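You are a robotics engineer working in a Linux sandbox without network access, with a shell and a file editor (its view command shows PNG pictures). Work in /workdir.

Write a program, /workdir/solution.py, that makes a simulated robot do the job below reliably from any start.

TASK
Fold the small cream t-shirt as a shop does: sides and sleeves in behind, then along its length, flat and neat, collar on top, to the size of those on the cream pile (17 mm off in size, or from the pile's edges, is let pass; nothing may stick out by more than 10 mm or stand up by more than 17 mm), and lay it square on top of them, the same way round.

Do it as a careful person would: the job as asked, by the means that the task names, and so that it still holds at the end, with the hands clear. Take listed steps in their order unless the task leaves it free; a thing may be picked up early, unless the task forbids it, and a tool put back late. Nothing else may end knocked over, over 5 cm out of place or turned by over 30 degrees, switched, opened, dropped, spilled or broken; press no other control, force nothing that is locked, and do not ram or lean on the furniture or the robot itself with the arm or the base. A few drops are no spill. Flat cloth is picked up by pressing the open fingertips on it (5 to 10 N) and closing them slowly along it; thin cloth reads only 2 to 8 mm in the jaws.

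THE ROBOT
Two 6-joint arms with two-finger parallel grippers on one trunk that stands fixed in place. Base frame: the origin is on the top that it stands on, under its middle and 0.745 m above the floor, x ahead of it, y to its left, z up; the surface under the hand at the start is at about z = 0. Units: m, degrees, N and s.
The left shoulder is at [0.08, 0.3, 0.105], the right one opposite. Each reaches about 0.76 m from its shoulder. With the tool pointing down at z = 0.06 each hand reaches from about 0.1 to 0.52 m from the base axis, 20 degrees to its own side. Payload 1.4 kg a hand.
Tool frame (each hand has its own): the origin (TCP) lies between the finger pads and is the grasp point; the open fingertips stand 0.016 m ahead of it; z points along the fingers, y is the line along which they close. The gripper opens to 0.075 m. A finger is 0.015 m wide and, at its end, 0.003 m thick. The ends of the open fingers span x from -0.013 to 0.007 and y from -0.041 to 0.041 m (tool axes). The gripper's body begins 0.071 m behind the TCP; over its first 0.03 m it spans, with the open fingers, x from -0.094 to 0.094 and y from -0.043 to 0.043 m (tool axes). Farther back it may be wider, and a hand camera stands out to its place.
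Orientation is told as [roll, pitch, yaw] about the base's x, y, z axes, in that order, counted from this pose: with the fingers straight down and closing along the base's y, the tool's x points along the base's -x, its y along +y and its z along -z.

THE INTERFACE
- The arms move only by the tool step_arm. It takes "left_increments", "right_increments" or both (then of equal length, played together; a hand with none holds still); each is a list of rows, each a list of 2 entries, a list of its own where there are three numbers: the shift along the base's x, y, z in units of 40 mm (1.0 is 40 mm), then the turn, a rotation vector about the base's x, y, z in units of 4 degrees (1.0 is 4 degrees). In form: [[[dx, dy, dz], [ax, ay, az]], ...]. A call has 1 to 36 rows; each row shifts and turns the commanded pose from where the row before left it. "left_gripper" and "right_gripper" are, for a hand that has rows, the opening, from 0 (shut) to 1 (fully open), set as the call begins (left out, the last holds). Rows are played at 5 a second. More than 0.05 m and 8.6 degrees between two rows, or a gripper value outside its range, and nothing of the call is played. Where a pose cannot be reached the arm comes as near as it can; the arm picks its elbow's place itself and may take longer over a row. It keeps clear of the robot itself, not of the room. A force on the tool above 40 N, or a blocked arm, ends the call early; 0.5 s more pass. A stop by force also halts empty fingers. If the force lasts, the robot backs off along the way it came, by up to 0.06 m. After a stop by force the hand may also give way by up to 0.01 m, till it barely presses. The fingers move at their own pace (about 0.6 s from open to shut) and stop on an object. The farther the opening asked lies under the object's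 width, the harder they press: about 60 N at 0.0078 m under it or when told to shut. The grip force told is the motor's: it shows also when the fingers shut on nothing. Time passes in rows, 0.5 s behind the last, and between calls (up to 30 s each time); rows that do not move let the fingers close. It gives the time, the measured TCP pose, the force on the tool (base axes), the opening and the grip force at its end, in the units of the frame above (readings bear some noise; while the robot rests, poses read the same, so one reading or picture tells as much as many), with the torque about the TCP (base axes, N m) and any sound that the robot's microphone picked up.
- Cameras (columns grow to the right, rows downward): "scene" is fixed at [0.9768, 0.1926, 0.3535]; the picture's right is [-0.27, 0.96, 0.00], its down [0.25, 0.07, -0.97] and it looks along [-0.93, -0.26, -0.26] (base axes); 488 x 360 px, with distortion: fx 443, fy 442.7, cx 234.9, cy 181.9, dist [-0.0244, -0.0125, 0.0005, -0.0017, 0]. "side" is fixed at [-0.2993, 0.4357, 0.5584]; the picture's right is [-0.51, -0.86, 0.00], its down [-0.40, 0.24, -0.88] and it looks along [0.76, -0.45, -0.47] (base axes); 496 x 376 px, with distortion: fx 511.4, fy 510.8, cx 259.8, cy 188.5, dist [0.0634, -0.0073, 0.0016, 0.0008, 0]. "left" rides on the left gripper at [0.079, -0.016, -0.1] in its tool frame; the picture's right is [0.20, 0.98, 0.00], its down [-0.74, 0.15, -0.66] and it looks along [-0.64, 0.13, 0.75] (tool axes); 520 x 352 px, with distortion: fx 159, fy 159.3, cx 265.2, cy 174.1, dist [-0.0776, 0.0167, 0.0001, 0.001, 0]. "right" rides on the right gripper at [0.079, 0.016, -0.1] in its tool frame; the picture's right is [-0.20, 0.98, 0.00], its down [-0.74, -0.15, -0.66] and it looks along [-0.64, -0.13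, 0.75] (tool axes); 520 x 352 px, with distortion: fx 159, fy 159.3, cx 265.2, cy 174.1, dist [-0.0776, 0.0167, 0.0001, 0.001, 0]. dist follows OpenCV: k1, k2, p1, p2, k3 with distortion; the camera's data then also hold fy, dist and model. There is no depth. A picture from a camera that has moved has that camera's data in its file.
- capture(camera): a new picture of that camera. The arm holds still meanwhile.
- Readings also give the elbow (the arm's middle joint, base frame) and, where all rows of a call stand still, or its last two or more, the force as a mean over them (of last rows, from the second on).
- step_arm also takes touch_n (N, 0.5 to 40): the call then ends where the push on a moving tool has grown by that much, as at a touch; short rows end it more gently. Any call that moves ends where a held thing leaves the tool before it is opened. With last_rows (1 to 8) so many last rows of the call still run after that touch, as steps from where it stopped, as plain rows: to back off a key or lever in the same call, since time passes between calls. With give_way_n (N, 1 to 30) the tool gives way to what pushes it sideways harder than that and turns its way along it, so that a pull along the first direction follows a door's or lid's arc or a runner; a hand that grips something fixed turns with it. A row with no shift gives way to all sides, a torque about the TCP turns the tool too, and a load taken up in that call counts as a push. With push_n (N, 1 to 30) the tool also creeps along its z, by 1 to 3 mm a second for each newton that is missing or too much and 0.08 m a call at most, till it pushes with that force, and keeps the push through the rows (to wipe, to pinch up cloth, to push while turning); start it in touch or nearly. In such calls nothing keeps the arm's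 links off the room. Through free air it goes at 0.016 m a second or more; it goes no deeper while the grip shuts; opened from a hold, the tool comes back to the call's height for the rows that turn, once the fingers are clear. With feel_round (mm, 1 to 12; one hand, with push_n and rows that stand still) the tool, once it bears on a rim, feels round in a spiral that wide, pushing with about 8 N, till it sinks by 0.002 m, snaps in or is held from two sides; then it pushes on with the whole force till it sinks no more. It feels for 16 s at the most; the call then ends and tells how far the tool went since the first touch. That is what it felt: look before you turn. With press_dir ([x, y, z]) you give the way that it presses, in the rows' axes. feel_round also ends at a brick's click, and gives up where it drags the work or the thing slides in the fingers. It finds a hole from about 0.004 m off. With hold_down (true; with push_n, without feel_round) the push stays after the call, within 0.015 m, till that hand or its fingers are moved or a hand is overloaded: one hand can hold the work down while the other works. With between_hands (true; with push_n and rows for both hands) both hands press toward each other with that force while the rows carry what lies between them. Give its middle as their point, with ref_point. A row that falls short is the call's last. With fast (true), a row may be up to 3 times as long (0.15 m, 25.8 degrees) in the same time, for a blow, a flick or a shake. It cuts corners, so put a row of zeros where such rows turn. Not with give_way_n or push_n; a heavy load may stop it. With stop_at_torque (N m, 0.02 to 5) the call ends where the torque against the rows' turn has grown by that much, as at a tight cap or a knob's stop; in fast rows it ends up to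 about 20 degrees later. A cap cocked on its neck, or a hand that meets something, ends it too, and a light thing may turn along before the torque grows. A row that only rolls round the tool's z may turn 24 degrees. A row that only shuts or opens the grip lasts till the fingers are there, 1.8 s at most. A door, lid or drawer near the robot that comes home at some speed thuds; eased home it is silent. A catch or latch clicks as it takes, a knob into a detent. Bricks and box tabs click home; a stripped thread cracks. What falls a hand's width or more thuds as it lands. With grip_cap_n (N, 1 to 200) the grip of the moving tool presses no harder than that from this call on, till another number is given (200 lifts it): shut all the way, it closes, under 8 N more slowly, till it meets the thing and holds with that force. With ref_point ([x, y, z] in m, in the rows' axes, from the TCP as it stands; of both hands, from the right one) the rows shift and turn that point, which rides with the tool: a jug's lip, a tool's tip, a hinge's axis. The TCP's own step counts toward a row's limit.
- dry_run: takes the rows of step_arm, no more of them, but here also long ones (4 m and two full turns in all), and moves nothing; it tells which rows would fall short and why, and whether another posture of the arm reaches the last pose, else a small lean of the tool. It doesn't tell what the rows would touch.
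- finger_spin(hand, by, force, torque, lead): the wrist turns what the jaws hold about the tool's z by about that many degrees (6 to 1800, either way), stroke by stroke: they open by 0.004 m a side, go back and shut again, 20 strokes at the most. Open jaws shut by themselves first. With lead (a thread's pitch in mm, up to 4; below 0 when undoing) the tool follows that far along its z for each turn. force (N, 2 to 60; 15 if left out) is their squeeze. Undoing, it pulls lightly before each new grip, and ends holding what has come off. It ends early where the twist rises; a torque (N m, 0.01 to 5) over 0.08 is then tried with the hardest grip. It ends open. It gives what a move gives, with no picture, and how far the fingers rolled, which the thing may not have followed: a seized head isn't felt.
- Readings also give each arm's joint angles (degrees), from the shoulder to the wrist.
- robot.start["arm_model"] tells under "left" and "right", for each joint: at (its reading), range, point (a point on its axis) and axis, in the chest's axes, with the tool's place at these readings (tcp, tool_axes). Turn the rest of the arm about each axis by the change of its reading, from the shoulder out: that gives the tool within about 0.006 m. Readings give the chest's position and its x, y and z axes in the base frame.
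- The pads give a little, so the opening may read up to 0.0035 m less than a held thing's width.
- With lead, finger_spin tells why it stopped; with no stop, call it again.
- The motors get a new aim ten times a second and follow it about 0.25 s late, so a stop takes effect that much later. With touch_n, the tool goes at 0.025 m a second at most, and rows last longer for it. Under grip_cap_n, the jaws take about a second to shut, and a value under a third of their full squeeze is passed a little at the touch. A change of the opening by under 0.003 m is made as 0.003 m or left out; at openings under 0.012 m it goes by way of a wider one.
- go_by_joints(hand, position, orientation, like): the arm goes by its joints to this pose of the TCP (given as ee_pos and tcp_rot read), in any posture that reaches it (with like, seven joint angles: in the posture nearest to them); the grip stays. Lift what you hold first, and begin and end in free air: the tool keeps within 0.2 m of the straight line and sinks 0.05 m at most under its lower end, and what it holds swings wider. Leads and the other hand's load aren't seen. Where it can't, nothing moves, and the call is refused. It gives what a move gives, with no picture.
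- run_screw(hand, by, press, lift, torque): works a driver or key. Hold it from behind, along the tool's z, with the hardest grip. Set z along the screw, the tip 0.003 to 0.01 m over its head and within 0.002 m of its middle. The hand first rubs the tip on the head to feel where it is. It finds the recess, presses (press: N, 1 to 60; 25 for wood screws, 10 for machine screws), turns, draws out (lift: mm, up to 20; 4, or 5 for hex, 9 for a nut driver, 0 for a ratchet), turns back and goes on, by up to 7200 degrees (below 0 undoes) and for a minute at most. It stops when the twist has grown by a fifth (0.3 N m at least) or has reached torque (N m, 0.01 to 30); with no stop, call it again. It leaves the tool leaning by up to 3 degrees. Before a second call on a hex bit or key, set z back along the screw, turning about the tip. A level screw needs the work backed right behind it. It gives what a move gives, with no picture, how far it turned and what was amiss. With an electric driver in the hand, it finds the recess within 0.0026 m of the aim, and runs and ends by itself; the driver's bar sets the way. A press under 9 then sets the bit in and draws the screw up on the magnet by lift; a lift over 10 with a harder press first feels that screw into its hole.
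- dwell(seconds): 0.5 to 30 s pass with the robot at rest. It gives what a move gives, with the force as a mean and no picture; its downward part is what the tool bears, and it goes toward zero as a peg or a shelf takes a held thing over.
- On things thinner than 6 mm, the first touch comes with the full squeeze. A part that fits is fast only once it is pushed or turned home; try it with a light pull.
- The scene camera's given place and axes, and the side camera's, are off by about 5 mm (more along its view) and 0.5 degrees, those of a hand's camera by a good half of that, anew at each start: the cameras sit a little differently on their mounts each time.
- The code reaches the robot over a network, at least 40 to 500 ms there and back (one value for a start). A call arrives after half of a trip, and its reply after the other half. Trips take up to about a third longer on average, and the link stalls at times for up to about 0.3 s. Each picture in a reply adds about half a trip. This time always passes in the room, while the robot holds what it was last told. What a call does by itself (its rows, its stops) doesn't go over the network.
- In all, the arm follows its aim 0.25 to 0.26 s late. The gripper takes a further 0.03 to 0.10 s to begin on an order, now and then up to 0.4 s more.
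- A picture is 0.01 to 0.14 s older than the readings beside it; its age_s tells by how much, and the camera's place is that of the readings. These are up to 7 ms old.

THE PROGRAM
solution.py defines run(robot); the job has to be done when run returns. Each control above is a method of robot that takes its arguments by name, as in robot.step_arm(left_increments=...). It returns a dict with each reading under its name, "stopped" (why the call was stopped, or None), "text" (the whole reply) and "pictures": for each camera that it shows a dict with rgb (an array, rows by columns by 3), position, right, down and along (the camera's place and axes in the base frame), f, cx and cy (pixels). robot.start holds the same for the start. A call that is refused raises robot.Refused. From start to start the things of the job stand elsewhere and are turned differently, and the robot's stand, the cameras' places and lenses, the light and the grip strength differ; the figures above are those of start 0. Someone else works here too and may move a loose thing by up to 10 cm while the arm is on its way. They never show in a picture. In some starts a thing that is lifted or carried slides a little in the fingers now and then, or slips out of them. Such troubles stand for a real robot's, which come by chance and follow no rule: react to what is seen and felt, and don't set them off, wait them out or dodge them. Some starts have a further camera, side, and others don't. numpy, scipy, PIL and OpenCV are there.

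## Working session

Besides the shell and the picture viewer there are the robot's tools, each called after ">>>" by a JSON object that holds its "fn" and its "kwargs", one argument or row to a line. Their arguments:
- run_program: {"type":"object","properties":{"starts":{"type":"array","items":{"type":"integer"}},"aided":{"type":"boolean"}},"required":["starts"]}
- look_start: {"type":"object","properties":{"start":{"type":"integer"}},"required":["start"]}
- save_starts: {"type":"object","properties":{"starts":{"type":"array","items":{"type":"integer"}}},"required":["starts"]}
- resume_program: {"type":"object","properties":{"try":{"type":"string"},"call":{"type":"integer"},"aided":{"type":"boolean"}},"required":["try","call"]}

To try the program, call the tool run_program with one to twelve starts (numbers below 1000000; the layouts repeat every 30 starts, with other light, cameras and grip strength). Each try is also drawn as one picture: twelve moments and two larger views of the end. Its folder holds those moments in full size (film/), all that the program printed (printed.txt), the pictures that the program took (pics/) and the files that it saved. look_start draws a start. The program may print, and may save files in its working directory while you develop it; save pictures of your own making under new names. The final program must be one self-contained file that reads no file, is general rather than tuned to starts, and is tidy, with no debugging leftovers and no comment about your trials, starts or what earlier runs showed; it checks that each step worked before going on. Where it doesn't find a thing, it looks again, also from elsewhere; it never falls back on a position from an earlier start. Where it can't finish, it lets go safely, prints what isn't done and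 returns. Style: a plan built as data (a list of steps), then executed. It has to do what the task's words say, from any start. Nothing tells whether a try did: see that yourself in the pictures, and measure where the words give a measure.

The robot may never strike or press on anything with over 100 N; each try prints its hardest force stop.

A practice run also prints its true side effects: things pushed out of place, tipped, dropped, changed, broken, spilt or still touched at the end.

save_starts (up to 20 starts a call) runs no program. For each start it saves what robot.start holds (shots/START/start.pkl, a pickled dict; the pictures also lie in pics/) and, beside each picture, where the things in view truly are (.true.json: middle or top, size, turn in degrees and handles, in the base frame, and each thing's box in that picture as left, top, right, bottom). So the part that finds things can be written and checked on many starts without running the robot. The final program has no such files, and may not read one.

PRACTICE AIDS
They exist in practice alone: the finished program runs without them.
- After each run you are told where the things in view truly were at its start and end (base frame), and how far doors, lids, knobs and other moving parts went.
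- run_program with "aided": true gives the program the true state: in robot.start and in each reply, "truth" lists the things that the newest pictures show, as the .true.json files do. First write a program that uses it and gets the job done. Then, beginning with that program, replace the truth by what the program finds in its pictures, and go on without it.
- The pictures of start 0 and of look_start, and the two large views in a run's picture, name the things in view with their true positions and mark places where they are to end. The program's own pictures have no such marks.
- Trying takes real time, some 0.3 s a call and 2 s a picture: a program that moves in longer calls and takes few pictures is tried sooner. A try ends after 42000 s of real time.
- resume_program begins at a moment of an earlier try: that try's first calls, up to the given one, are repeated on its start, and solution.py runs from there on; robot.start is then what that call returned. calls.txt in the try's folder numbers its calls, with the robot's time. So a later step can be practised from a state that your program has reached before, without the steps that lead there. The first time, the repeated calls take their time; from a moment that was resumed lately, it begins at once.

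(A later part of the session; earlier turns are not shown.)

View /workdir/v/a.jpg

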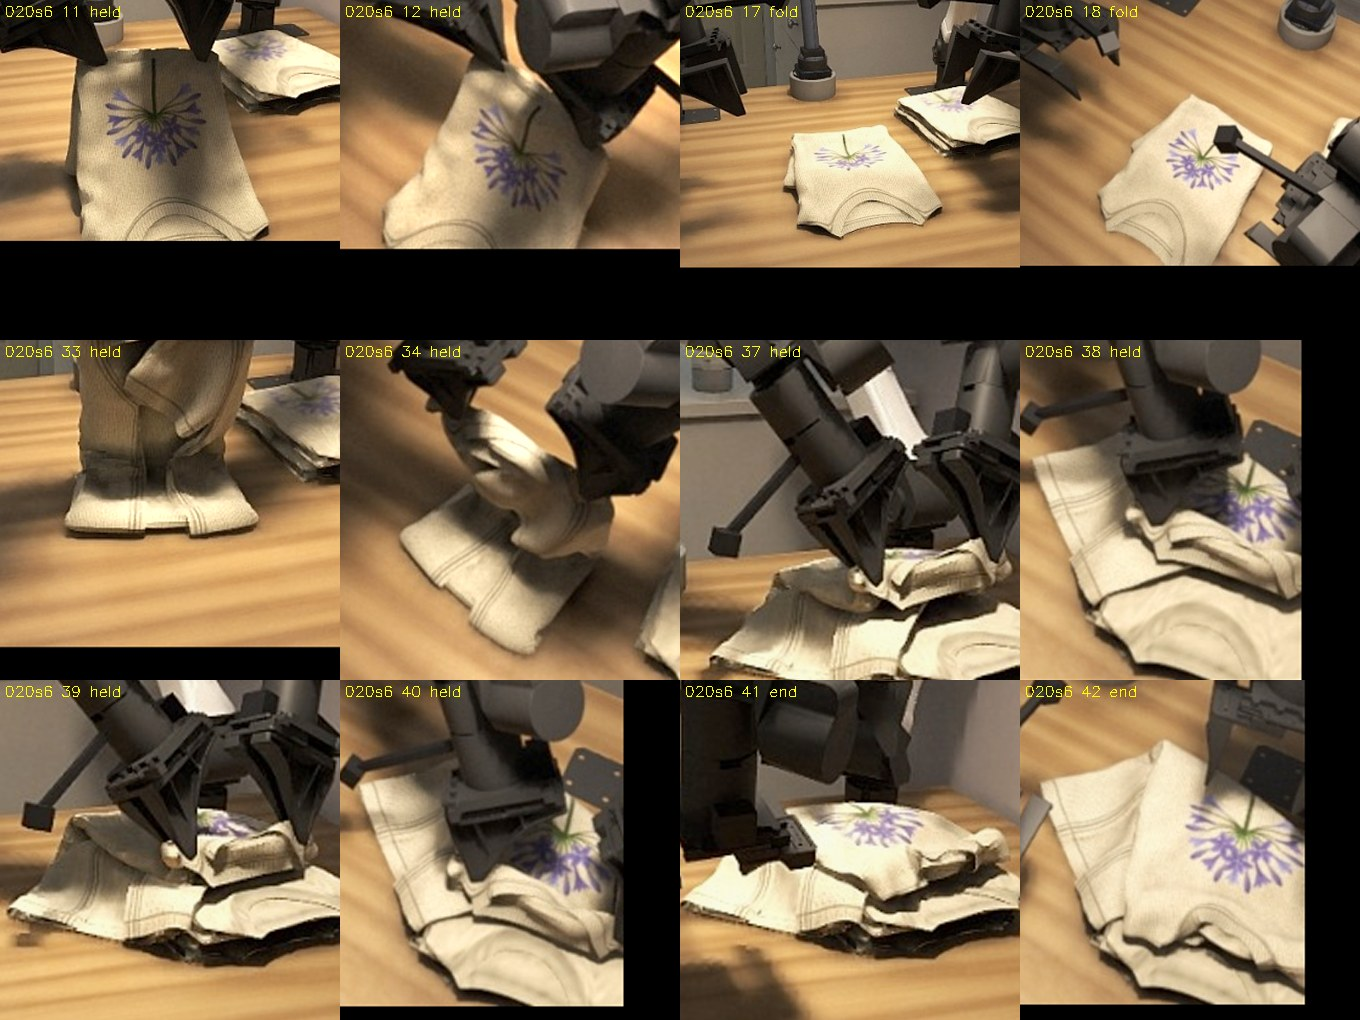

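```bash
cd /workdir && ls && wc -l src/*.py && cat build.sh exp.sh && cat src/p1.py
```

```text
a1.py
a2.py
a3.py
a4.py
a5.py
a6.py
build.sh
c1.py
c2.pkl
c2.py
c3.py
c4.py
c5.py
c6.py
c7.py
colfit.py
colfit2.py
crop.py
e1.py
e2.py
e3.py
e4.py
exp.sh
fit4.pkl
fric.py
hang.py
hang2.py
lay.py
lib0.py
lib1.py
lib2.py
m2.py
mean.npy
mont.py
pics
rays.py
reach.py
res.py
runs
sheet.py
shots
sim.py
solution.py
src
src_012
src_014
start0
steps.py
summ.py
t1.py
t10.py
t11.py
t12.py
t2.py
t3.pkl
t3.py
t4.py
t5.py
t6.py
t7.py
t8.py
t9.py
top.py
touch.py
v
  100 src/dev.py
   20 src/exp1.py
   23 src/exp2.py
   43 src/exp2b.py
   12 src/exp3.py
    1 src/none.py
  277 src/p1.py
  432 src/p2.py
  440 src/p3.py
    1 src/vary.py
 1349 total
#!/bin/bash
cd /workdir/src
if [ "$1" = final ]; then cat p1.py p2.py p3.py > ../solution.py; else cat p1.py p2.py p3.py dev.py vary.py > ../solution.py; fi
python -c "import ast;ast.parse(open('/workdir/solution.py').read())"
#!/bin/bash
# exp.sh expfile 'python lines'
cd /workdir/src; { cat p1.py p2.py p3.py dev.py vary.py $1; echo "$2"; } > ../solution.py; python -c "import ast;ast.parse(open('/workdir/solution.py').read())"
"""Fold the cream t-shirt as a shop does and lay it on the cream pile.

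Both hands pinch the cloth on a fold line, lift it until it hangs, and sweep it
down so that the hanging part goes underneath: first each side with its sleeve,
then the hem half, this last fold being laid straight on to the pile. The hand
cameras are matched against the shirt's pattern, which tells both where the
cloth is and where the fingertips truly are.
"""
import copy
import itertools
from collections import namedtuple

import cv2
import numpy as np
from scipy.linalg import block_diag
from scipy.ndimage import map_coordinates
from scipy.spatial.transform import Rotation

SIDES = ("left", "right")
UP = np.array([0.0, 0.0, 1.0])
TOOL_X, TOOL_Y, TOOL_Z = np.eye(3)
TOOL_DOWN = np.diag([-1.0, 1.0, -1.0])
FINGERTIP = np.array([-0.003, 0.0, 0.016])
TIP_CORNERS = np.array([(-0.006, 0.0, 0.016), (0.007, 0.0, 0.016)])
LENS = np.array([0.079, 0.0, -0.1])
FULL_GAP = 0.075


class Failed(Exception):
    """A step did not work and cannot be put right."""


def unit(vector):
    return vector / np.linalg.norm(vector, axis=-1, keepdims=True)


def turn(rotvec):
    return Rotation.from_rotvec(rotvec).as_matrix()


def turn_between(first, second):
    return Rotation.from_matrix(second @ np.swapaxes(first, -1, -2)).as_rotvec()


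def heading(angle):
    return np.array([np.cos(angle), np.sin(angle), 0.0])


# ---------------------------------------------------------------- kinematics

class Arm:
    """One arm's kinematics, and the balls that stand for its bulk."""

    JOINTS = [0, 1, 3, 4, 5, 6]
    # Link, place in the link's axes and radius (mm), from the foot outward.
    BALLS = np.array([
        (0, 29, 0, 0, 55), (1, 3, 10, 0, 58), (1, 2, 67, -2, 45), (1, 0, 125, -2, 41), (1, 0, 199, 2, 48),
        (1, 9, 257, -3, 53), (1, -14, 262, 1, 48), (2, 28, 35, -43, 59), (2, -26, 31, -48, 60), (2, 0, 85, -42, 47),
        (2, 0, 141, -31, 41), (2, 0, 195, -14, 42), (2, 0, 251, 4, 53), (3, 0, 87, -24, 40), (3, 0, 86, 20, 34),
        (4, -42, 3, 0, 37), (4, -32, 27, -4, 27), (5, -85, 45, -62, 13), (5, -85, -45, -62, 13), (5, -45, 0, -80, 25),
        (5, -8, 45, -64, 20), (5, -8, -45, -64, 20), (5, 34, -13, -124, 8), (5, 88, -17, -110, 17),
        (5, -10, 0, -37, 24), (5, -3, 0, 0, 20)])
    LINKS, OFFSETS, RADII = BALLS[:, 0], BALLS[:, 1:4] / 1000, BALLS[:, 4] / 1000
    UPPER, WRIST = LINKS <= 1, LINKS >= 3

    def __init__(self, start, side):
        model, chest = start["arm_model"][side], np.array(start["chest position"])
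        self.sign = 1.0 if side == "left" else -1.0
        self.rest = np.radians(np.array(model["at"])[self.JOINTS])
        self.low, self.high = np.radians(np.array(model["range"])[self.JOINTS]).T
        self.points = np.array(model["point"])[self.JOINTS] + chest
        self.axes = unit(np.array(model["axis"])[self.JOINTS])
        self.tcp = np.array(model["tcp"]) + chest
        self.tool = Rotation.from_matrix(np.array(model["tool_axes"]).T).as_matrix()

    def flawed(self, flaws):
        """A copy with a small turn and shift before each joint and before the tool, and six errors of angle."""
        arm, rot, shift, places, rots = copy.copy(self), np.eye(3), 0.0, [], []
        twists = flaws[:42].reshape(7, 6)
        for pivot, small_turn, small_shift in zip([*self.points, self.tcp], turn(twists[:, :3]), twists[:, 3:]):
            places.append(rot @ (pivot + small_shift) + shift)
            rot = rot @ small_turn
            shift = places[-1] - rot @ pivot
            rots.append(rot)
        arm.points, arm.tcp, arm.tool = np.array(places[:6]), places[6], rot @ self.tool
        arm.axes = np.einsum("kij,kj->ki", rots[:6], self.axes)
        arm.rest = self.rest - flaws[42:]
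        return arm

    def chain(self, q):
        """TCP, tool axes, joint points and joint axes for joint angles of shape (..., 6)."""
        rot, shift = np.broadcast_to(np.eye(3), q.shape[:-1] + (3, 3)), 0.0
        points, axes = [], []
        for k, cross in enumerate(np.cross(np.eye(3), self.axes[:, None])):
            points.append(rot @ self.points[k] + shift)
            axes.append(rot @ self.axes[k])
            angle = (q[..., k] - self.rest[k])[..., None, None]
            rot = rot @ (np.eye(3) + np.sin(angle) * cross + (1 - np.cos(angle)) * (cross @ cross))
            shift = points[k] - rot @ self.points[k]
        return rot @ self.tcp + shift, rot @ self.tool, np.stack(points, -2), np.stack(axes, -2)

    def angles_for(self, tcp, tool, q):
        """Joint angles near q that give this pose."""
        for _ in range(6):
            here, axes_here, points, axes = self.chain(q)
            jacobian = np.vstack([np.cross(axes, here - points).T, axes.T])
            error = np.r_[tcp - here, turn_between(axes_here, tool)]
            q = q + np.linalg.solve(jacobian.T @ jacobian + 1e-5 * np.eye(6), jacobian.T @ error)
        return q

    def balls(self, chain):
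        tcp, tool, points, axes = chain
        pivots = axes[..., :5, :] * np.array([self.sign, 1, 1, 1, self.sign])[:, None]
        across = unit(np.cross(pivots, np.diff(points, axis=-2)))
        frames = np.stack([pivots, np.cross(across, pivots), across], -1)
        frames = np.concatenate([frames, tool[..., None, :, :] * [1, self.sign, 1]], -3)[..., self.LINKS, :, :]
        origins = np.concatenate([points[..., :5, :], tcp[..., None, :]], -2)[..., self.LINKS, :]
        return origins + np.einsum("...ij,...j->...i", frames, self.OFFSETS)


# ------------------------------------------------------------------ postures

# A point of the tool is to be at a place, give or take slack. Each aim is
# (axis of the tool, direction in the room, wanted cosine between them, slack).
Goal = namedtuple("Goal", "point place slack aims")


def grip_goal(place, ridge, outward, point, lean=0.0, slack=0.002, level=0.35, square=0.25, upright=0.6):
    """That point of the fingers at place, closing across ridge, the wrist leaning outward by lean degrees."""
    fingers = -np.cos(np.radians(lean)) * UP - np.sin(np.radians(lean)) * outward
    return Goal(point, place, slack,
                [(TOOL_Y, ridge, 0.0, square), (TOOL_Y, fingers, 0.0, level), (TOOL_Z, ridge, 0.0, upright),
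                 (TOOL_Z, fingers, 1.0, 0.6)])


def look_goal(target, height, wide):
    """The camera over target, with the wide side of its view along wide."""
    clear_view = unit(np.array([-0.22, 0.0, 1.0]))
    return Goal(LENS, target + height * UP, 0.03,
                [(clear_view, np.cross(wide, UP), 0.0, 0.08), (clear_view, wide, 0.0, 0.35),
                 (TOOL_X, wide, 0.0, 0.3), (TOOL_Z, UP, -1.0, 0.5)])


class Planner:
    """Finds joint angles for both arms along a row of waypoints by least squares."""

    MAST = np.array([(-0.08 * z, 0.0, z) for z in (0.025, 0.085, 0.14, 0.2, 0.26, 0.32)])
    MAST_RADII = np.array([0.06, 0.04, 0.026, 0.025, 0.025, 0.025])
    JOINT_MARGIN = np.radians([8, 8, 30, 4, 15, 6])
    RAISE = np.radians([0, -15, -10, 0, 0])

    def __init__(self, arms):
        self.arms = self.true_arms = arms
        self.pile = None
        self.bounds = [-0.43, 0.43]
        self.wariness = self.apart = 0.0

    def hindrances(self, q, true_balls, floor):
        """How far the arms come too near their limits, themselves and the room, in units of slack."""
        def gaps(first, second, first_radii, second_radii):
            squares = (first ** 2).sum(-1)[..., None] + (second ** 2).sum(-1)[..., None, :]
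            squares = squares - 2 * first @ np.swapaxes(second, -1, -2)
            return (np.sqrt(np.maximum(squares, 1e-9)) - second_radii).min(-1) - first_radii

        radii, upper, wrist = Arm.RADII, Arm.UPPER, Arm.WRIST
        read_balls = [arm.balls(arm.chain(q[..., k, :])) for k, arm in enumerate(self.arms)]
        near = [room + self.apart + self.wariness - gaps(*balls, radii, radii) for room, balls in ((0.016, read_balls), (0.008, true_balls))]
        margin = radii[wrist] + 0.008
        margin[-1] = -0.02
        for k, arm in enumerate(self.arms):
            read, true = read_balls[k], true_balls[k][..., wrist, :]
            for others, sizes in ((read[..., upper, :], radii[upper]), (self.MAST, self.MAST_RADII)):
                near.append(0.01 + self.wariness - gaps(read[..., wrist, :], others, radii[wrist], sizes))
            near.append(np.maximum(margin, radii[wrist] + floor[:, None]) - true[..., 2])
            near.append(np.maximum(true[..., 1] - self.bounds[1], self.bounds[0] - true[..., 1]) + radii[wrist])
            if self.pile is not None:
                near.append(np.maximum(margin, radii[wrist] + floor[:, None] / 2) - self.pile.distance(true))
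            angles = q[..., k, :]
            beyond = np.maximum(arm.low - angles, angles - arm.high) + self.JOINT_MARGIN
            near.append(0.15 * beyond + self.wariness / 2)
        return np.maximum(np.concatenate(near, -1), 0) / 0.004

    def terms(self, q, wishes, floor):
        """Residuals of each waypoint, and the quantities that are to change little between waypoints."""
        points, places, slacks, axes, directions, cosines, aim_slacks, span, twist = wishes
        chains = [arm.chain(q[..., k, :]) for k, arm in enumerate(self.true_arms)]
        tcp, tool = (np.stack([chain[i] for chain in chains], -2 - i) for i in (0, 1))
        there = tcp + np.einsum("...ij,...j->...i", tool, points)
        aims = (np.einsum("...ij,...tj,...ti->...t", tool, axes, directions) - cosines) / aim_slacks
        line = there[..., 0, :] - there[..., 1, :]
        stretch = span * (np.linalg.norm(line, axis=-1) - np.linalg.norm(places[:, 0] - places[:, 1], axis=-1)) / 0.001
        line_in_hands = np.einsum("...kij,...i->...kj", tool, unit(-np.diff(tcp + tool @ FINGERTIP, axis=-2)[..., 0, :]))
        balls = [arm.balls(chain) for arm, chain in zip(self.arms, chains)]
        flat = q.shape[:-2] + (-1,)
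        residuals = [((there - places) / slacks).reshape(flat), aims.reshape(flat), stretch[..., None],
                     self.hindrances(q, balls, floor)]
        steady = [q.reshape(flat) / 0.5, tool.reshape(flat) / 0.45, tcp.reshape(flat) / 0.3, line_in_hands.reshape(flat) / twist]
        return np.concatenate(residuals, -1), np.concatenate(steady, -1)

    def solve(self, waypoints, q, floor=-1.0, fixed=(), twist=None, rounds=40):
        """Joint angles (waypoints, 2, 6) near the guess q, and their cost. Waypoints in fixed stay as guessed.

        With twist the hands hold cloth between them: they keep their distance, and each turns against
        the line between them by about that little from one waypoint to the next.
        """
        count = len(waypoints)
        free = Goal(FINGERTIP, UP, 1e3, [(TOOL_Z, UP, 0.0, 1e3)] * 4)
        goals = [[waypoint.get(side, free) for side in SIDES] for waypoint in waypoints]
        wishes = [np.array([[goal[i] * np.ones(3) for goal in pair] for pair in goals]) for i in range(3)]
        wishes += [np.array([[[aim[i] for aim in goal.aims] for goal in pair] for pair in goals]) for i in range(4)]
        wishes += [np.array([bool(twist and waypoint) for waypoint in waypoints]), twist or np.inf]
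        floor = np.ones(count) * floor
        loose = np.ones((count, 12), bool)
        loose[list(fixed)] = False
        loose = loose.ravel()
        nudges = np.vstack([np.zeros(12), 1e-4 * np.eye(12)]).reshape(13, 1, 2, 6)

        def linearise(q):
            own, steady = self.terms(q + nudges, wishes, floor)
            blocks = np.eye(count), np.diff(np.eye(count), axis=0)
            jacobian = [np.einsum("ab,jbm->ambj", block, (part[1:] - part[0]) / 1e-4).reshape(-1, 12 * count)
                        for block, part in zip(blocks, (own, steady))]
            residual = np.r_[own[0].ravel(), np.diff(steady[0], axis=0).ravel()]
            live = residual != 0
            return residual[live], np.vstack(jacobian)[live][:, loose]

        damping = 30.0
        residual, jacobian = linearise(q)
        for _ in range(rounds):
            step = np.zeros(12 * count)
            step[loose] = -np.linalg.solve(jacobian.T @ jacobian + damping * np.eye(loose.sum()), jacobian.T @ residual)
            trial = q + np.clip(step, -0.4, 0.4).reshape(q.shape)
            outcome = linearise(trial)
            gain = residual @ residual - outcome[0] @ outcome[0]
            if gain > 0:
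                q, (residual, jacobian), damping = trial, outcome, damping / 3
                if gain < 0.01 and damping < 10:
                    break
            else:
                damping = damping * 5 + 1
        return q, residual @ residual

    def guesses(self, waypoints, side):
        """First guesses for one arm: one for each way round that the hand could take."""
        arm = self.arms[SIDES.index(side)]
        places = np.array([waypoint[side].place for waypoint in waypoints]) - arm.points[0]
        reach = np.clip(np.hypot(places[:, 0], places[:, 1]), 0.15, 0.7)
        q = np.tile(np.radians([0.0, 0.0, 0.0, 50.0, 90.0, 0.0]), (len(waypoints), 1))
        q[:, 0] = np.arctan2(places[:, 1], places[:, 0]) * arm.axes[0, 2]
        q[:, 1] = np.radians(np.interp(reach, [0.15, 0.4, 0.7], [-25, 15, 55]))
        q[:, 2] = np.radians(np.interp(reach, [0.15, 0.4, 0.7], [130, 90, 45]))
        return [q + np.radians([0, 0, 0, 0, 0, spin]) for spin in (-70, 70)]

    def best(self, waypoints, twist=None, near=None):
        """The cheapest solution over the ways round that the two hands could take, favouring a posture if given."""
        starts = itertools.product(*[self.guesses(waypoints, side) for side in SIDES])
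        tries = [self.solve(waypoints, np.stack(start, 1), twist=twist, rounds=18) for start in starts]
        costs = [cost + (0 if near is None else 0.5 * np.sum((q[0] - near) ** 2)) for q, cost in tries]
        return self.solve(waypoints, tries[np.argmin(costs)][0], twist=twist)

    def transit(self, first, last, least_share=0.0):
        """A way through free air between two postures; where it must, by way of the resting posture or a share of it."""
        ways = []
        for share in (least_share, 0.6, 1.0):
            via = (first + last) / 2
            via[:, :5] += share * (np.array([arm.rest[:5] for arm in self.arms]) + self.RAISE - via[:, :5])
            legs = [np.linspace(one, other, int(np.clip(np.abs(other - one).max() / 0.15, 1, 7)) + 1)
                    for one, other in ((first, via), (via, last))]
            q = np.concatenate([legs[0], legs[1][1:]])
            q = self.solve([{}] * len(q), q, floor=0.06, fixed=(0, -1), rounds=25)[0]
            fine = np.linspace(q[:-1], q[1:], 5, axis=1).reshape(-1, 2, 6)
            balls = [arm.balls(arm.chain(fine[:, k])) for k, arm in enumerate(self.true_arms)]
            near = self.hindrances(fine, balls, np.full(len(fine), -1.0))
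            ways.append(((near - np.maximum(near[0], near[-1])).max(), q[1:]))
            if ways[-1][0] < 1.5:
                break
        return min(ways, key=lambda way: way[0])[1]
```

```bash
cd /workdir && cat src/p3.py
```

```text
# -------------------------------------------------------------------- motion

class Rig:
    """Moves the arms along joint paths, always onward from where they are read to be."""

    TRAIL = np.radians([0.3, 0.8, 0.95, 0.75, 0.6, 0.55])
    ROW_TIME, MOST_ROWS = 0.2, 36
    ROW_UNITS, LONGEST_ROW = np.array([0.04, np.radians(4)]), np.array([0.048, np.radians(8.3)])

    def __init__(self, robot):
        self.robot = robot
        self.arms = [Arm(robot.start, side) for side in SIDES]
        self.trailing = np.zeros((2, 6))
        self.read(robot.start)
        self.mounts, self.lens_shifts = {}, {side: [] for side in SIDES}
        for side, (tcp, tool) in zip(SIDES, self.poses):
            picture = robot.start["pictures"].get(side) or robot.capture(camera=side)["pictures"][side]
            axes = np.column_stack([picture[name] for name in ("right", "down", "along")])
            self.mounts[side] = tool.T @ (picture["position"] - tcp), tool.T @ axes

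    def read(self, reply):
        self.reply = reply
        self.poses = [(np.array(reply[side + "_ee_pos"]),
                       Rotation.from_euler("xyz", reply[side + "_tcp_rot"], degrees=True).as_matrix() @ TOOL_DOWN)
                      for side in SIDES]
        self.q = np.array([arm.angles_for(*pose, np.radians(reply[side + "_joint angles"])[Arm.JOINTS])
                           for side, arm, pose in zip(SIDES, self.arms, self.poses)])
        self.gaps = np.array([reply[side + "_finger_gap"] for side in SIDES])

    def play(self, rows, opening=None, **options):
        """Play {side: rows of (shift in m, turn in rad)}; opening is the gap in m. False if it was cut short."""
        steps = np.array(list(rows.values()), float)
        parts = (np.linalg.norm(steps, axis=-1) / self.LONGEST_ROW).max((0, 2)).astype(int) + 1
        steps = np.repeat(steps / parts[:, None, None], parts, 1) / self.ROW_UNITS[:, None]
        for first in range(0, steps.shape[1], self.MOST_ROWS):
            call = dict(options)
            for side, own in zip(rows, steps):
                call[side + "_increments"] = own[first:first + self.MOST_ROWS].tolist()
                if opening is not None:
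                    call[side + "_gripper"] = min(1.0, opening / FULL_GAP)
            self.read(self.robot.step_arm(**call))
            if self.reply["stopped"] or "out of reach" in self.reply["text"]:
                return False
        return True

    def hold(self, count, sides=SIDES, **options):
        return self.play({side: np.zeros((count, 2, 3)) for side in sides}, **options)

    def rise(self, height, sides=SIDES):
        """Straight up, which also takes back the depth that a push has left in the command."""
        before = self.q
        self.play({side: [[height / 3 * UP, np.zeros(3)]] * 3 for side in sides})
        self.trailing = np.where(np.abs(self.q - before) > 0.002, np.sign(self.q - before), self.trailing)

    def follow(self, path, speed=0.2, settle=0, **options):
        """Go through the postures of path, easing in and out and leading each joint by its friction."""
        path = np.concatenate([[self.q], path])
        tcps = np.stack([arm.chain(path[:, k])[0] for k, arm in enumerate(self.arms)], 1)
        times = np.maximum(np.linalg.norm(np.diff(tcps, axis=0), axis=-1).max(1) / speed,
                           np.abs(np.diff(path, axis=0)).max((1, 2)) / 0.6)
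        times = np.r_[0, np.cumsum(times + 1e-3)]
        pace = np.convolve(np.ones(int(np.ceil(times[-1] / self.ROW_TIME))), [1, 1])
        moments = np.r_[0, np.cumsum(pace) / pace.sum() * times[-1], [times[-1]] * settle]
        postures = np.apply_along_axis(lambda angles: np.interp(moments, times, angles), 0, path)
        commands = [postures[0] + self.TRAIL * self.trailing]
        for posture, change in zip(postures[1:], np.diff(postures, axis=0)):
            self.trailing = np.clip(self.trailing + change / 0.002, -1, 1)
            commands.append(posture + self.TRAIL * self.trailing)
        rows = {}
        for k, (side, arm) in enumerate(zip(SIDES, self.arms)):
            tcp, tool = arm.chain(np.array(commands)[:, k])[:2]
            rows[side] = np.stack([np.diff(tcp, axis=0), turn_between(tool[:-1], tool[1:])], 1)
        return self.play(rows, **options)

    def view(self, side):
        k = SIDES.index(side)
        picture = self.robot.capture(camera=side)["pictures"][side]
        offset, axes = self.mounts[side]
        tool = np.column_stack([picture[name] for name in ("right", "down", "along")]) @ axes.T
        tool = Rotation.from_matrix(tool).as_matrix()
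        tcp = picture["position"] - tool @ offset
        view = View(picture, side, self.arms[k].angles_for(tcp, tool, self.q[k]), tcp, tool, self.gaps[k])
        shift = view.lens_shift() if view.gap > 0.02 else None
        if shift is not None:
            self.lens_shifts[side].append(shift)
        if self.lens_shifts[side]:
            view.read_place += tool @ np.median(self.lens_shifts[side], 0)
        view.obstacles = self.arms[1 - k].balls(self.arms[1 - k].chain(self.q[1 - k]))
        return view


# --------------------------------------------------------------------- folds

# A place to pinch, the line of the fold through it, the way out over the folded edge, and the fingers' point there.
Spot = namedtuple("Spot", "place ridge outward point", defaults=[FINGERTIP])


class SideFold:
    """How the two hands fold one side of the shirt in behind."""

    OPENING, THINNEST, TWIST, UPRIGHT = 0.045, 0.0024, 0.3, 0.6
    ALONG, ACROSS, LIFTS = (0.04, 0.405), (0.09, 0.08), (0.175, 0.12)
    LEAN = 30

    def __init__(self, shirt, side, hands, edge=None):
        """hands are those for the collar and the hem; edge is a line (y at x = 0.4, slope) to draw the fold to."""
        self.shirt, self.side, self.hands, self.edge = shirt, side, hands, edge

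    def spots(self):
        shirt = self.shirt
        places = shirt.warp(np.column_stack([self.side * np.array(self.ACROSS), self.ALONG]), 0.003)
        return {hand: Spot(place, shirt.along, self.side * shirt.across) for hand, place in zip(self.hands, places)}

    def ends(self, spots):
        """Where the pinched places come to lie."""
        if self.edge is None:
            return spots
        places = np.array([spots[hand].place for hand in self.hands])
        middle, (_, ridge, outward, _) = places.mean(0), spots[self.hands[0]]
        y, slope = self.edge
        distance = max(0.0, (y + slope * (middle[0] - 0.4) - middle[1]) / outward[1])
        swing = turn(UP * np.clip(np.arctan(slope) - np.arctan(ridge[1] / ridge[0]), -2 * distance, 2 * distance))
        return {hand: Spot(middle + distance * outward + swing @ (place - middle), swing @ ridge, swing @ outward,
                           spots[hand].point)
                for hand, place in zip(self.hands, places)}

    def waypoints(self, spots):
        """Up and inward till the side hangs, then down and outward over it."""
        def raised(share, **options):
            return {hand: grip_goal(spots[hand].place + share * lift * (UP - spots[hand].outward), *spots[hand][1:], **options)
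                    for hand, lift in zip(self.hands, self.LIFTS)}

        laid = {hand: grip_goal(spot.place + 0.012 * UP, *spot[1:], self.LEAN) for hand, spot in self.ends(spots).items()}
        return [raised(0.5, slack=0.008), raised(1.0, slack=0.004), raised(0.55, slack=0.004),
                raised(0.15, slack=0.003, lean=self.LEAN / 2), laid]


class CrossHold:
    """How the two hands hold the strip side by side, on a line across it."""

    OPENING, THINNEST, TWIST, UPRIGHT = 0.05, 0.004, 0.05, 0.25
    INSET, STRETCH, APART = 0.027, 0.0, 0.012
    # Where the line lies, and whether the hem (1) or the collar (-1) is outward of it.
    LINE, OUTWARD = 0.0, 1
    # The fingers' way: distance outward, height, lean and slack.
    WAY = ()

    def __init__(self, shirt):
        self.shirt = shirt

    def spots(self):
        shirt = self.shirt
        collar, middle, hem = (shirt.warp([(shirt.edge(1, along) - shirt.edge(-1, along)) / 2, along], 0.008)
                               for along in (0.02, self.LINE, Shirt.LENGTH - 0.02))
        way = unit(hem - collar)
        half = (shirt.edge(1, self.LINE) + shirt.edge(-1, self.LINE)) / 2 - self.INSET
        ridge = np.cross(UP, way) * np.sign(way[0])
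        return {side: Spot(middle + sign * half * ridge, ridge, self.OUTWARD * way) for side, sign in zip(SIDES, (1, -1))}

    def pair(self, spots, middle, ridge, outward, **options):
        half = np.linalg.norm(spots["left"].place - spots["right"].place) / 2 + self.STRETCH
        return {side: grip_goal(middle + sign * half * ridge, ridge, outward, spots[side].point, **options)
                for side, sign in zip(SIDES, (1, -1))}

    def waypoints(self, spots):
        start, (_, ridge, outward, _) = (spots["left"].place + spots["right"].place) / 2 * [1, 1, 0], spots["left"]
        return [self.pair(spots, start + distance * outward + height * UP, ridge, outward, lean=lean, slack=slack)
                for distance, height, lean, slack in self.WAY]


class HemTuck(CrossHold):
    """Turns the hem in behind."""

    LINE = 0.352
    WAY = ((-0.035, 0.05, 0, 0.006), (-0.075, 0.095, 0, 0.004), (-0.05, 0.055, 0, 0.004), (-0.02, 0.028, 15, 0.003),
           (-0.005, 0.016, 30, 0.002))


class HalfFold(CrossHold):
    """Draws the middle of the strip on over the tucked hem, so that the fold rolls up to the fingers."""

    LINE = 0.226
    WAY = ((0.03, 0.05, 0, 0.005), (0.075, 0.08, 0, 0.005), (0.125, 0.085, 0, 0.005), (0.175, 0.06, 5, 0.004),
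           (0.215, 0.032, 15, 0.003), (0.24, 0.02, 25, 0.002))


class Transfer(CrossHold):
    """Carries the folded shirt by its shoulders, which holds all its layers, and lays it on the pile."""

    LINE, OUTWARD, OPENING = 0.042, -1, 0.072
    WAY = ((-0.06, 0.1, 0, 0.008), (-0.12, 0.2, 0, 0.01))
    SWEEP = ((0.155, 0.19, 0, 0.006), (0.15, 0.145, 0, 0.004), (0.11, 0.105, -5, 0.004), (0.065, 0.07, -15, 0.003),
             (0.025, 0.045, -30, 0.002), (0.0, 0.03, -35, 0.0015))

    def __init__(self, shirt, pile):
        self.shirt, self.pile = shirt, pile

    def waypoints(self, spots):
        pile, lift = self.pile, super().waypoints(spots)
        _, ridge, outward, _ = spots["left"]
        pile_ridge = pile.across * np.sign(pile.across @ ridge)
        end = pile.lay([0, Pile.PATTERN[0, 1] + self.LINE + self.OPENING / 2 - 0.003], pile.top)
        sweep = [self.pair(spots, end + rest * pile.along + height * UP, pile_ridge, -pile.along, lean=lean, slack=slack)
                 for rest, height, lean, slack in self.SWEEP]
        first, last = ((waypoint["left"].place + waypoint["right"].place) / 2 for waypoint in (lift[-1], sweep[0]))
        between = self.pair(spots, (first + last) / 2 * [1, 1, 0] + (last[2] + 0.008) * UP, unit(ridge + pile_ridge),
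                            unit(outward - pile.along), slack=np.array([0.03, 0.03, 0.006]))
        return [*lift, between, *sweep]


def whole_way(fold, height=0.0):
    """The waypoints of a fold, from the open fingers at that height over its spots."""
    spots = fold.spots()
    down = {side: grip_goal(spot.place + height * UP, *spot[1:], slack=0.0007, level=0.015, square=0.12, upright=fold.UPRIGHT)
            for side, spot in spots.items()}
    return [down] + fold.waypoints(spots)


# ----------------------------------------------------------------------- job

class Job:
    """The steps of the job."""

    PRESS = 7.0
    BERTHS = (0.0, 0.01, 0.02)
    EDGE, SLOPE = 0.05, -0.15

    def __init__(self, robot):
        self.rig = Rig(robot)
        self.world = World(self.rig.arms)
        self.planner = Planner(self.rig.arms)
        self.shirt, self.pile = self.world.shirt, self.world.pile

    def hands(self):
        """Where the TCPs truly are, and the tools' axes."""
        return [arm.chain(q)[:2] for arm, q in zip(self.planner.true_arms, self.rig.q)]

    def tips(self):
        return np.array([tcp + tool @ FINGERTIP for tcp, tool in self.hands()])

    def travel(self, posture, **options):
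        """Through free air to a posture, with a wider berth each time that the way is cut short."""
        for berth in self.BERTHS:
            self.planner.wariness = berth + 0.008
            way = self.planner.transit(self.rig.q, posture, berth / self.BERTHS[-1])
            self.planner.wariness = 0.0
            if self.rig.follow(way, speed=0.22, settle=1, **options):
                return
        raise Failed("the arms found no free way")

    def carry(self, fold, waypoints, postures, count, **options):
        """Go through the first count of the waypoints, the cloth taut between the hands. Returns what is left."""
        for berth in self.BERTHS:
            self.planner.wariness = berth
            postures = self.planner.solve([{}] + waypoints, np.concatenate([[self.rig.q], postures]), fixed=[0],
                                          twist=fold.TWIST)[0]
            self.planner.wariness = 0.0
            if self.rig.follow(postures[1:count + 1], **options):
                return waypoints[count:], postures[count + 1:]
            halfway = (postures[:count] + postures[1:count + 1]) / 2
            passed = np.abs(halfway - self.rig.q).sum((1, 2)).argmin()
            waypoints, postures, count = waypoints[passed:], postures[passed + 1:], count - passed
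        return waypoints[count:], postures[count:]

    def fit(self, views, things):
        shares = [self.world.observe(view, things) for view in views]
        self.planner.true_arms = [self.world.true_arm(side) for side in SIDES]
        return np.array(shares)

    def look(self, things):
        return self.fit([self.rig.view(side) for side in SIDES], things)

    def look_from(self, goals):
        self.planner.wariness = 0.01
        posture = self.planner.best([goals], near=self.rig.q)[0][0]
        self.travel(posture, opening=FULL_GAP)
        return [self.rig.view(side) for side in SIDES]

    def survey(self):
        views = []
        for left, right in ((0.3, -0.08), (0.08, -0.3)):
            views += self.look_from({side: look_goal(np.array([0.34, y, 0.0]), 0.33, TOOL_X)
                                     for side, y in zip(SIDES, (left, right))})
        pose, _ = search(self.shirt, views)
        self.world.forget(self.world.slots[self.shirt][:3], pose, Shirt.SPREAD[:3])
        self.fit(views, [self.shirt])
        pose, _ = search(self.pile, views, self.shirt.on_print(Shirt.PRINT))
        self.world.forget(self.world.slots[self.pile][:3], pose, Pile.SPREAD[:3])
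        self.keep_clear_of_pile()
        near, far = SIDES[::1 if pose[1] > 0 else -1]
        views = self.look_from({near: look_goal(self.pile.lay([0, 0], 0.0), 0.27, self.pile.across),
                                far: look_goal(self.shirt.lay(Shirt.PRINT, 0.0), 0.22, self.shirt.across)})
        self.fit(views, [self.shirt, self.pile])
        self.shirt.print_image = self.shirt.print_in(views[SIDES.index(far)])

    def keep_clear_of_pile(self):
        """The pile is an obstacle, and the room is not taken to go on much beyond it."""
        reach = self.pile.outline()[:, 1]
        self.planner.pile = self.pile
        self.planner.bounds = [min(-0.43, reach.min() - 0.04), max(0.43, reach.max() + 0.04)]

    def pinch(self, fold, postures):
        """Pinch up the cloth at the fold's spots. Returns the spots as they were met, and the postures to go on."""
        def over(height):
            postures[:] = self.planner.solve(whole_way(fold, height), postures, twist=fold.TWIST)[0]
            return postures[0].copy()

        self.travel(over(0.05), opening=fold.OPENING)
        self.look([self.shirt])
        for height in (0.025, 0.008):
            self.rig.follow([over(height)], speed=0.06, settle=1)
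            self.look([self.shirt])
        for _ in range(3):
            spots = fold.spots()
            if max(abs((tip - spots[side].place) @ spots[side].outward) for side, tip in zip(SIDES, self.tips())) < 0.002:
                break
            self.rig.follow([over(0.025), over(0.008)], speed=0.06, settle=1)
            self.look([self.shirt])
        self.rig.hold(8, push_n=self.PRESS, press_dir=[0, 0, -1])
        self.look([self.shirt])
        met = fold.spots()
        for side, (tcp, tool) in zip(SIDES, self.hands()):
            corner = min(TIP_CORNERS, key=lambda point: tool[2] @ point)
            met[side] = met[side]._replace(place=np.r_[(tcp + tool @ corner)[:2], met[side].place[2]], point=corner)
        before = self.tips()
        self.rig.hold(6, push_n=self.PRESS, press_dir=[0, 0, -1], opening=0.0)
        for side, slide in zip(SIDES, self.tips() - before):
            met[side] = met[side]._replace(place=met[side].place + 0.5 * slide * [1, 1, 0])
        self.rig.rise(0.022)
        return met, postures[1:]

    def fold_side(self, next_to_pile):
        shirt, toward = self.shirt, np.sign(self.pile.values[1])
        side = int(np.sign(shirt.across[1]) * toward * (1 if next_to_pile else -1))
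        edge = (toward * min(self.EDGE, np.abs(self.pile.outline()[:, 1]).min() - 0.07), toward * self.SLOPE)
        folds = [SideFold(shirt, side, hands, edge if next_to_pile else None) for hands in (SIDES, SIDES[::-1])]
        fold, postures, _ = min(((fold, *self.planner.best(whole_way(fold), fold.TWIST)) for fold in folds), key=lambda plan: plan[2])
        spots, postures = self.pinch(fold, postures)
        rest = self.carry(fold, fold.waypoints(spots), postures, 2, speed=0.12, settle=1)
        self.carry(fold, *rest, 3, speed=0.1)
        ends = fold.ends(spots)
        self.let_go(ends["left"].outward)
        self.note_fold(fold, spots, ends)

    def note_fold(self, fold, spots, ends):
        """Tell the estimate what the fold should have done, then look at what it did."""
        shirt, world, side = self.shirt, self.world, fold.side
        flat = shirt.own(np.array([spots[hand].place for hand in fold.hands]))
        ends = np.array([ends[hand].place + (fold.OPENING / 2 - 0.003) * ends[hand].outward for hand in fold.hands])
        way, own_way = ends[1] - ends[0], flat[1] - flat[0]
        angle = np.arctan2(way[1], way[0]) - np.arctan2(own_way[0], own_way[1])
        origin = ends[0] - shirt.lay(flat[0], 0.0, (0.0, 0.0, angle))
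        slots = world.slots[shirt]
        world.forget(slots[:7], [*origin[:2], angle, 0, 0, 0, 0.003 * (len(shirt.folded) + 1)],
                     [0.015, 0.015, 0.04, 0.006, 0.015, 0.04, 0.003])
        line = np.polyfit(flat[:, 1], side * flat[:, 0], 1)
        shirt.folded.append(side)
        world.forget(slots[Shirt.EDGE[side]], [*np.polyval(line, [0, Shirt.LENGTH]), 0.0], [0.008, 0.008, 0.005])
        for other in shirt.folded[:-1]:
            world.forget(slots[Shirt.EDGE[other]], shirt.values[Shirt.EDGE[other]], [0.008, 0.008, 0.005])
        shirt.retrace()
        self.look_over_shirt()

    def look_over_shirt(self):
        shirt = self.shirt
        sign = np.sign(shirt.across[1])
        views = self.look_from({side: look_goal(shirt.lay([way * sign * 0.1, shirt.extent / 2], 0.0), 0.27, shirt.along)
                                for side, way in zip(SIDES, (1, -1))})
        return self.fit(views, [shirt])

    def let_go(self, outward):
        """Open a little and draw the fingers off the fold, outward and up."""
        self.rig.hold(3, opening=0.028)
        tips, chains = self.tips(), self.hands()
        waypoints = [{side: Goal(FINGERTIP, tip - back * chain[1][:, 2] + rise * UP + 0.008 * outward, 0.004,
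                                 [(TOOL_Z, axis, chain[1][:, 2] @ axis, 0.15) for axis in np.eye(3)]
                                 + [(TOOL_Y, chain[1][:, 0], 0.0, 0.1)])
                      for side, tip, chain in zip(SIDES, tips, chains)} for back, rise in ((0.03, 0.004), (0.04, 0.04))]
        self.rig.follow(self.planner.solve(waypoints, np.array([self.rig.q] * 2))[0], speed=0.08)

    def fold_across(self, kind):
        fold, shirt = kind(self.shirt), self.shirt
        self.planner.apart = fold.APART
        spots, postures = self.pinch(fold, self.planner.best(whole_way(fold), fold.TWIST)[0])
        rest = self.carry(fold, fold.waypoints(spots), postures, 2, speed=0.08)
        self.carry(fold, *rest, len(rest[0]), speed=0.08, settle=1)
        outward = spots["left"].outward
        self.let_go(outward)
        slots = self.world.slots[shirt]
        shift = fold.WAY[-1][0] * outward[:2]
        self.world.forget(slots[:3], shirt.values[:3] + [*shift, 0], [0.015, 0.015, 0.04])
        shirt.extent = fold.LINE - 0.03
        shirt.retrace()
        self.look_over_shirt()

    def check_pile(self):
        """Look at the pile from the very postures in which the shirt will be laid on it."""
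        postures = self.planner.best(whole_way(Transfer(self.shirt, self.pile)), Transfer.TWIST)[0]
        for index in (5, 6):
            self.travel(postures[index], opening=FULL_GAP)
            self.look([self.pile])
        self.keep_clear_of_pile()

    def take_up(self):
        fold = Transfer(self.shirt, self.pile)
        self.held = self.pinch(fold, self.planner.best(whole_way(fold), fold.TWIST)[0])

    def lay_on_pile(self):
        fold, (spots, postures) = Transfer(self.shirt, self.pile), self.held
        rest = self.carry(fold, fold.waypoints(spots), postures, 2, speed=0.1, settle=1)
        rest = self.carry(fold, *rest, 2, speed=0.1, settle=3)
        rest = self.carry(fold, *rest, 4, speed=0.08)
        self.carry(fold, *rest, 1, speed=0.05, settle=1)
        self.let_go(self.pile.along)

    def inspect(self):
        near, far = SIDES[::1 if self.pile.values[1] > 0 else -1]
        self.look_from({near: look_goal(self.pile.lay([0, 0], 0.0), 0.27, self.pile.across),
                        far: look_goal(self.pile.lay([0, 0], 0.0) * [1, 0, 0], 0.2, TOOL_Y)})


PLAN = [
    ("find the shirt and the pile", Job.survey, {}),
    ("fold the side next to the pile in behind", Job.fold_side, {"next_to_pile": True}),
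    ("fold the other side in behind", Job.fold_side, {"next_to_pile": False}),
    ("turn the hem in behind", Job.fold_across, {"kind": HemTuck}),
    ("fold the shirt in half along its length", Job.fold_across, {"kind": HalfFold}),
    ("look at the pile again", Job.check_pile, {}),
    ("take the shirt up by its shoulders", Job.take_up, {}),
    ("lay the shirt on the pile", Job.lay_on_pile, {}),
    ("check the result", Job.inspect, {}),
]


def run(robot):
    job = Job(robot)
    for index, (name, step, arguments) in enumerate(PLAN):
        step(job, **arguments)
```

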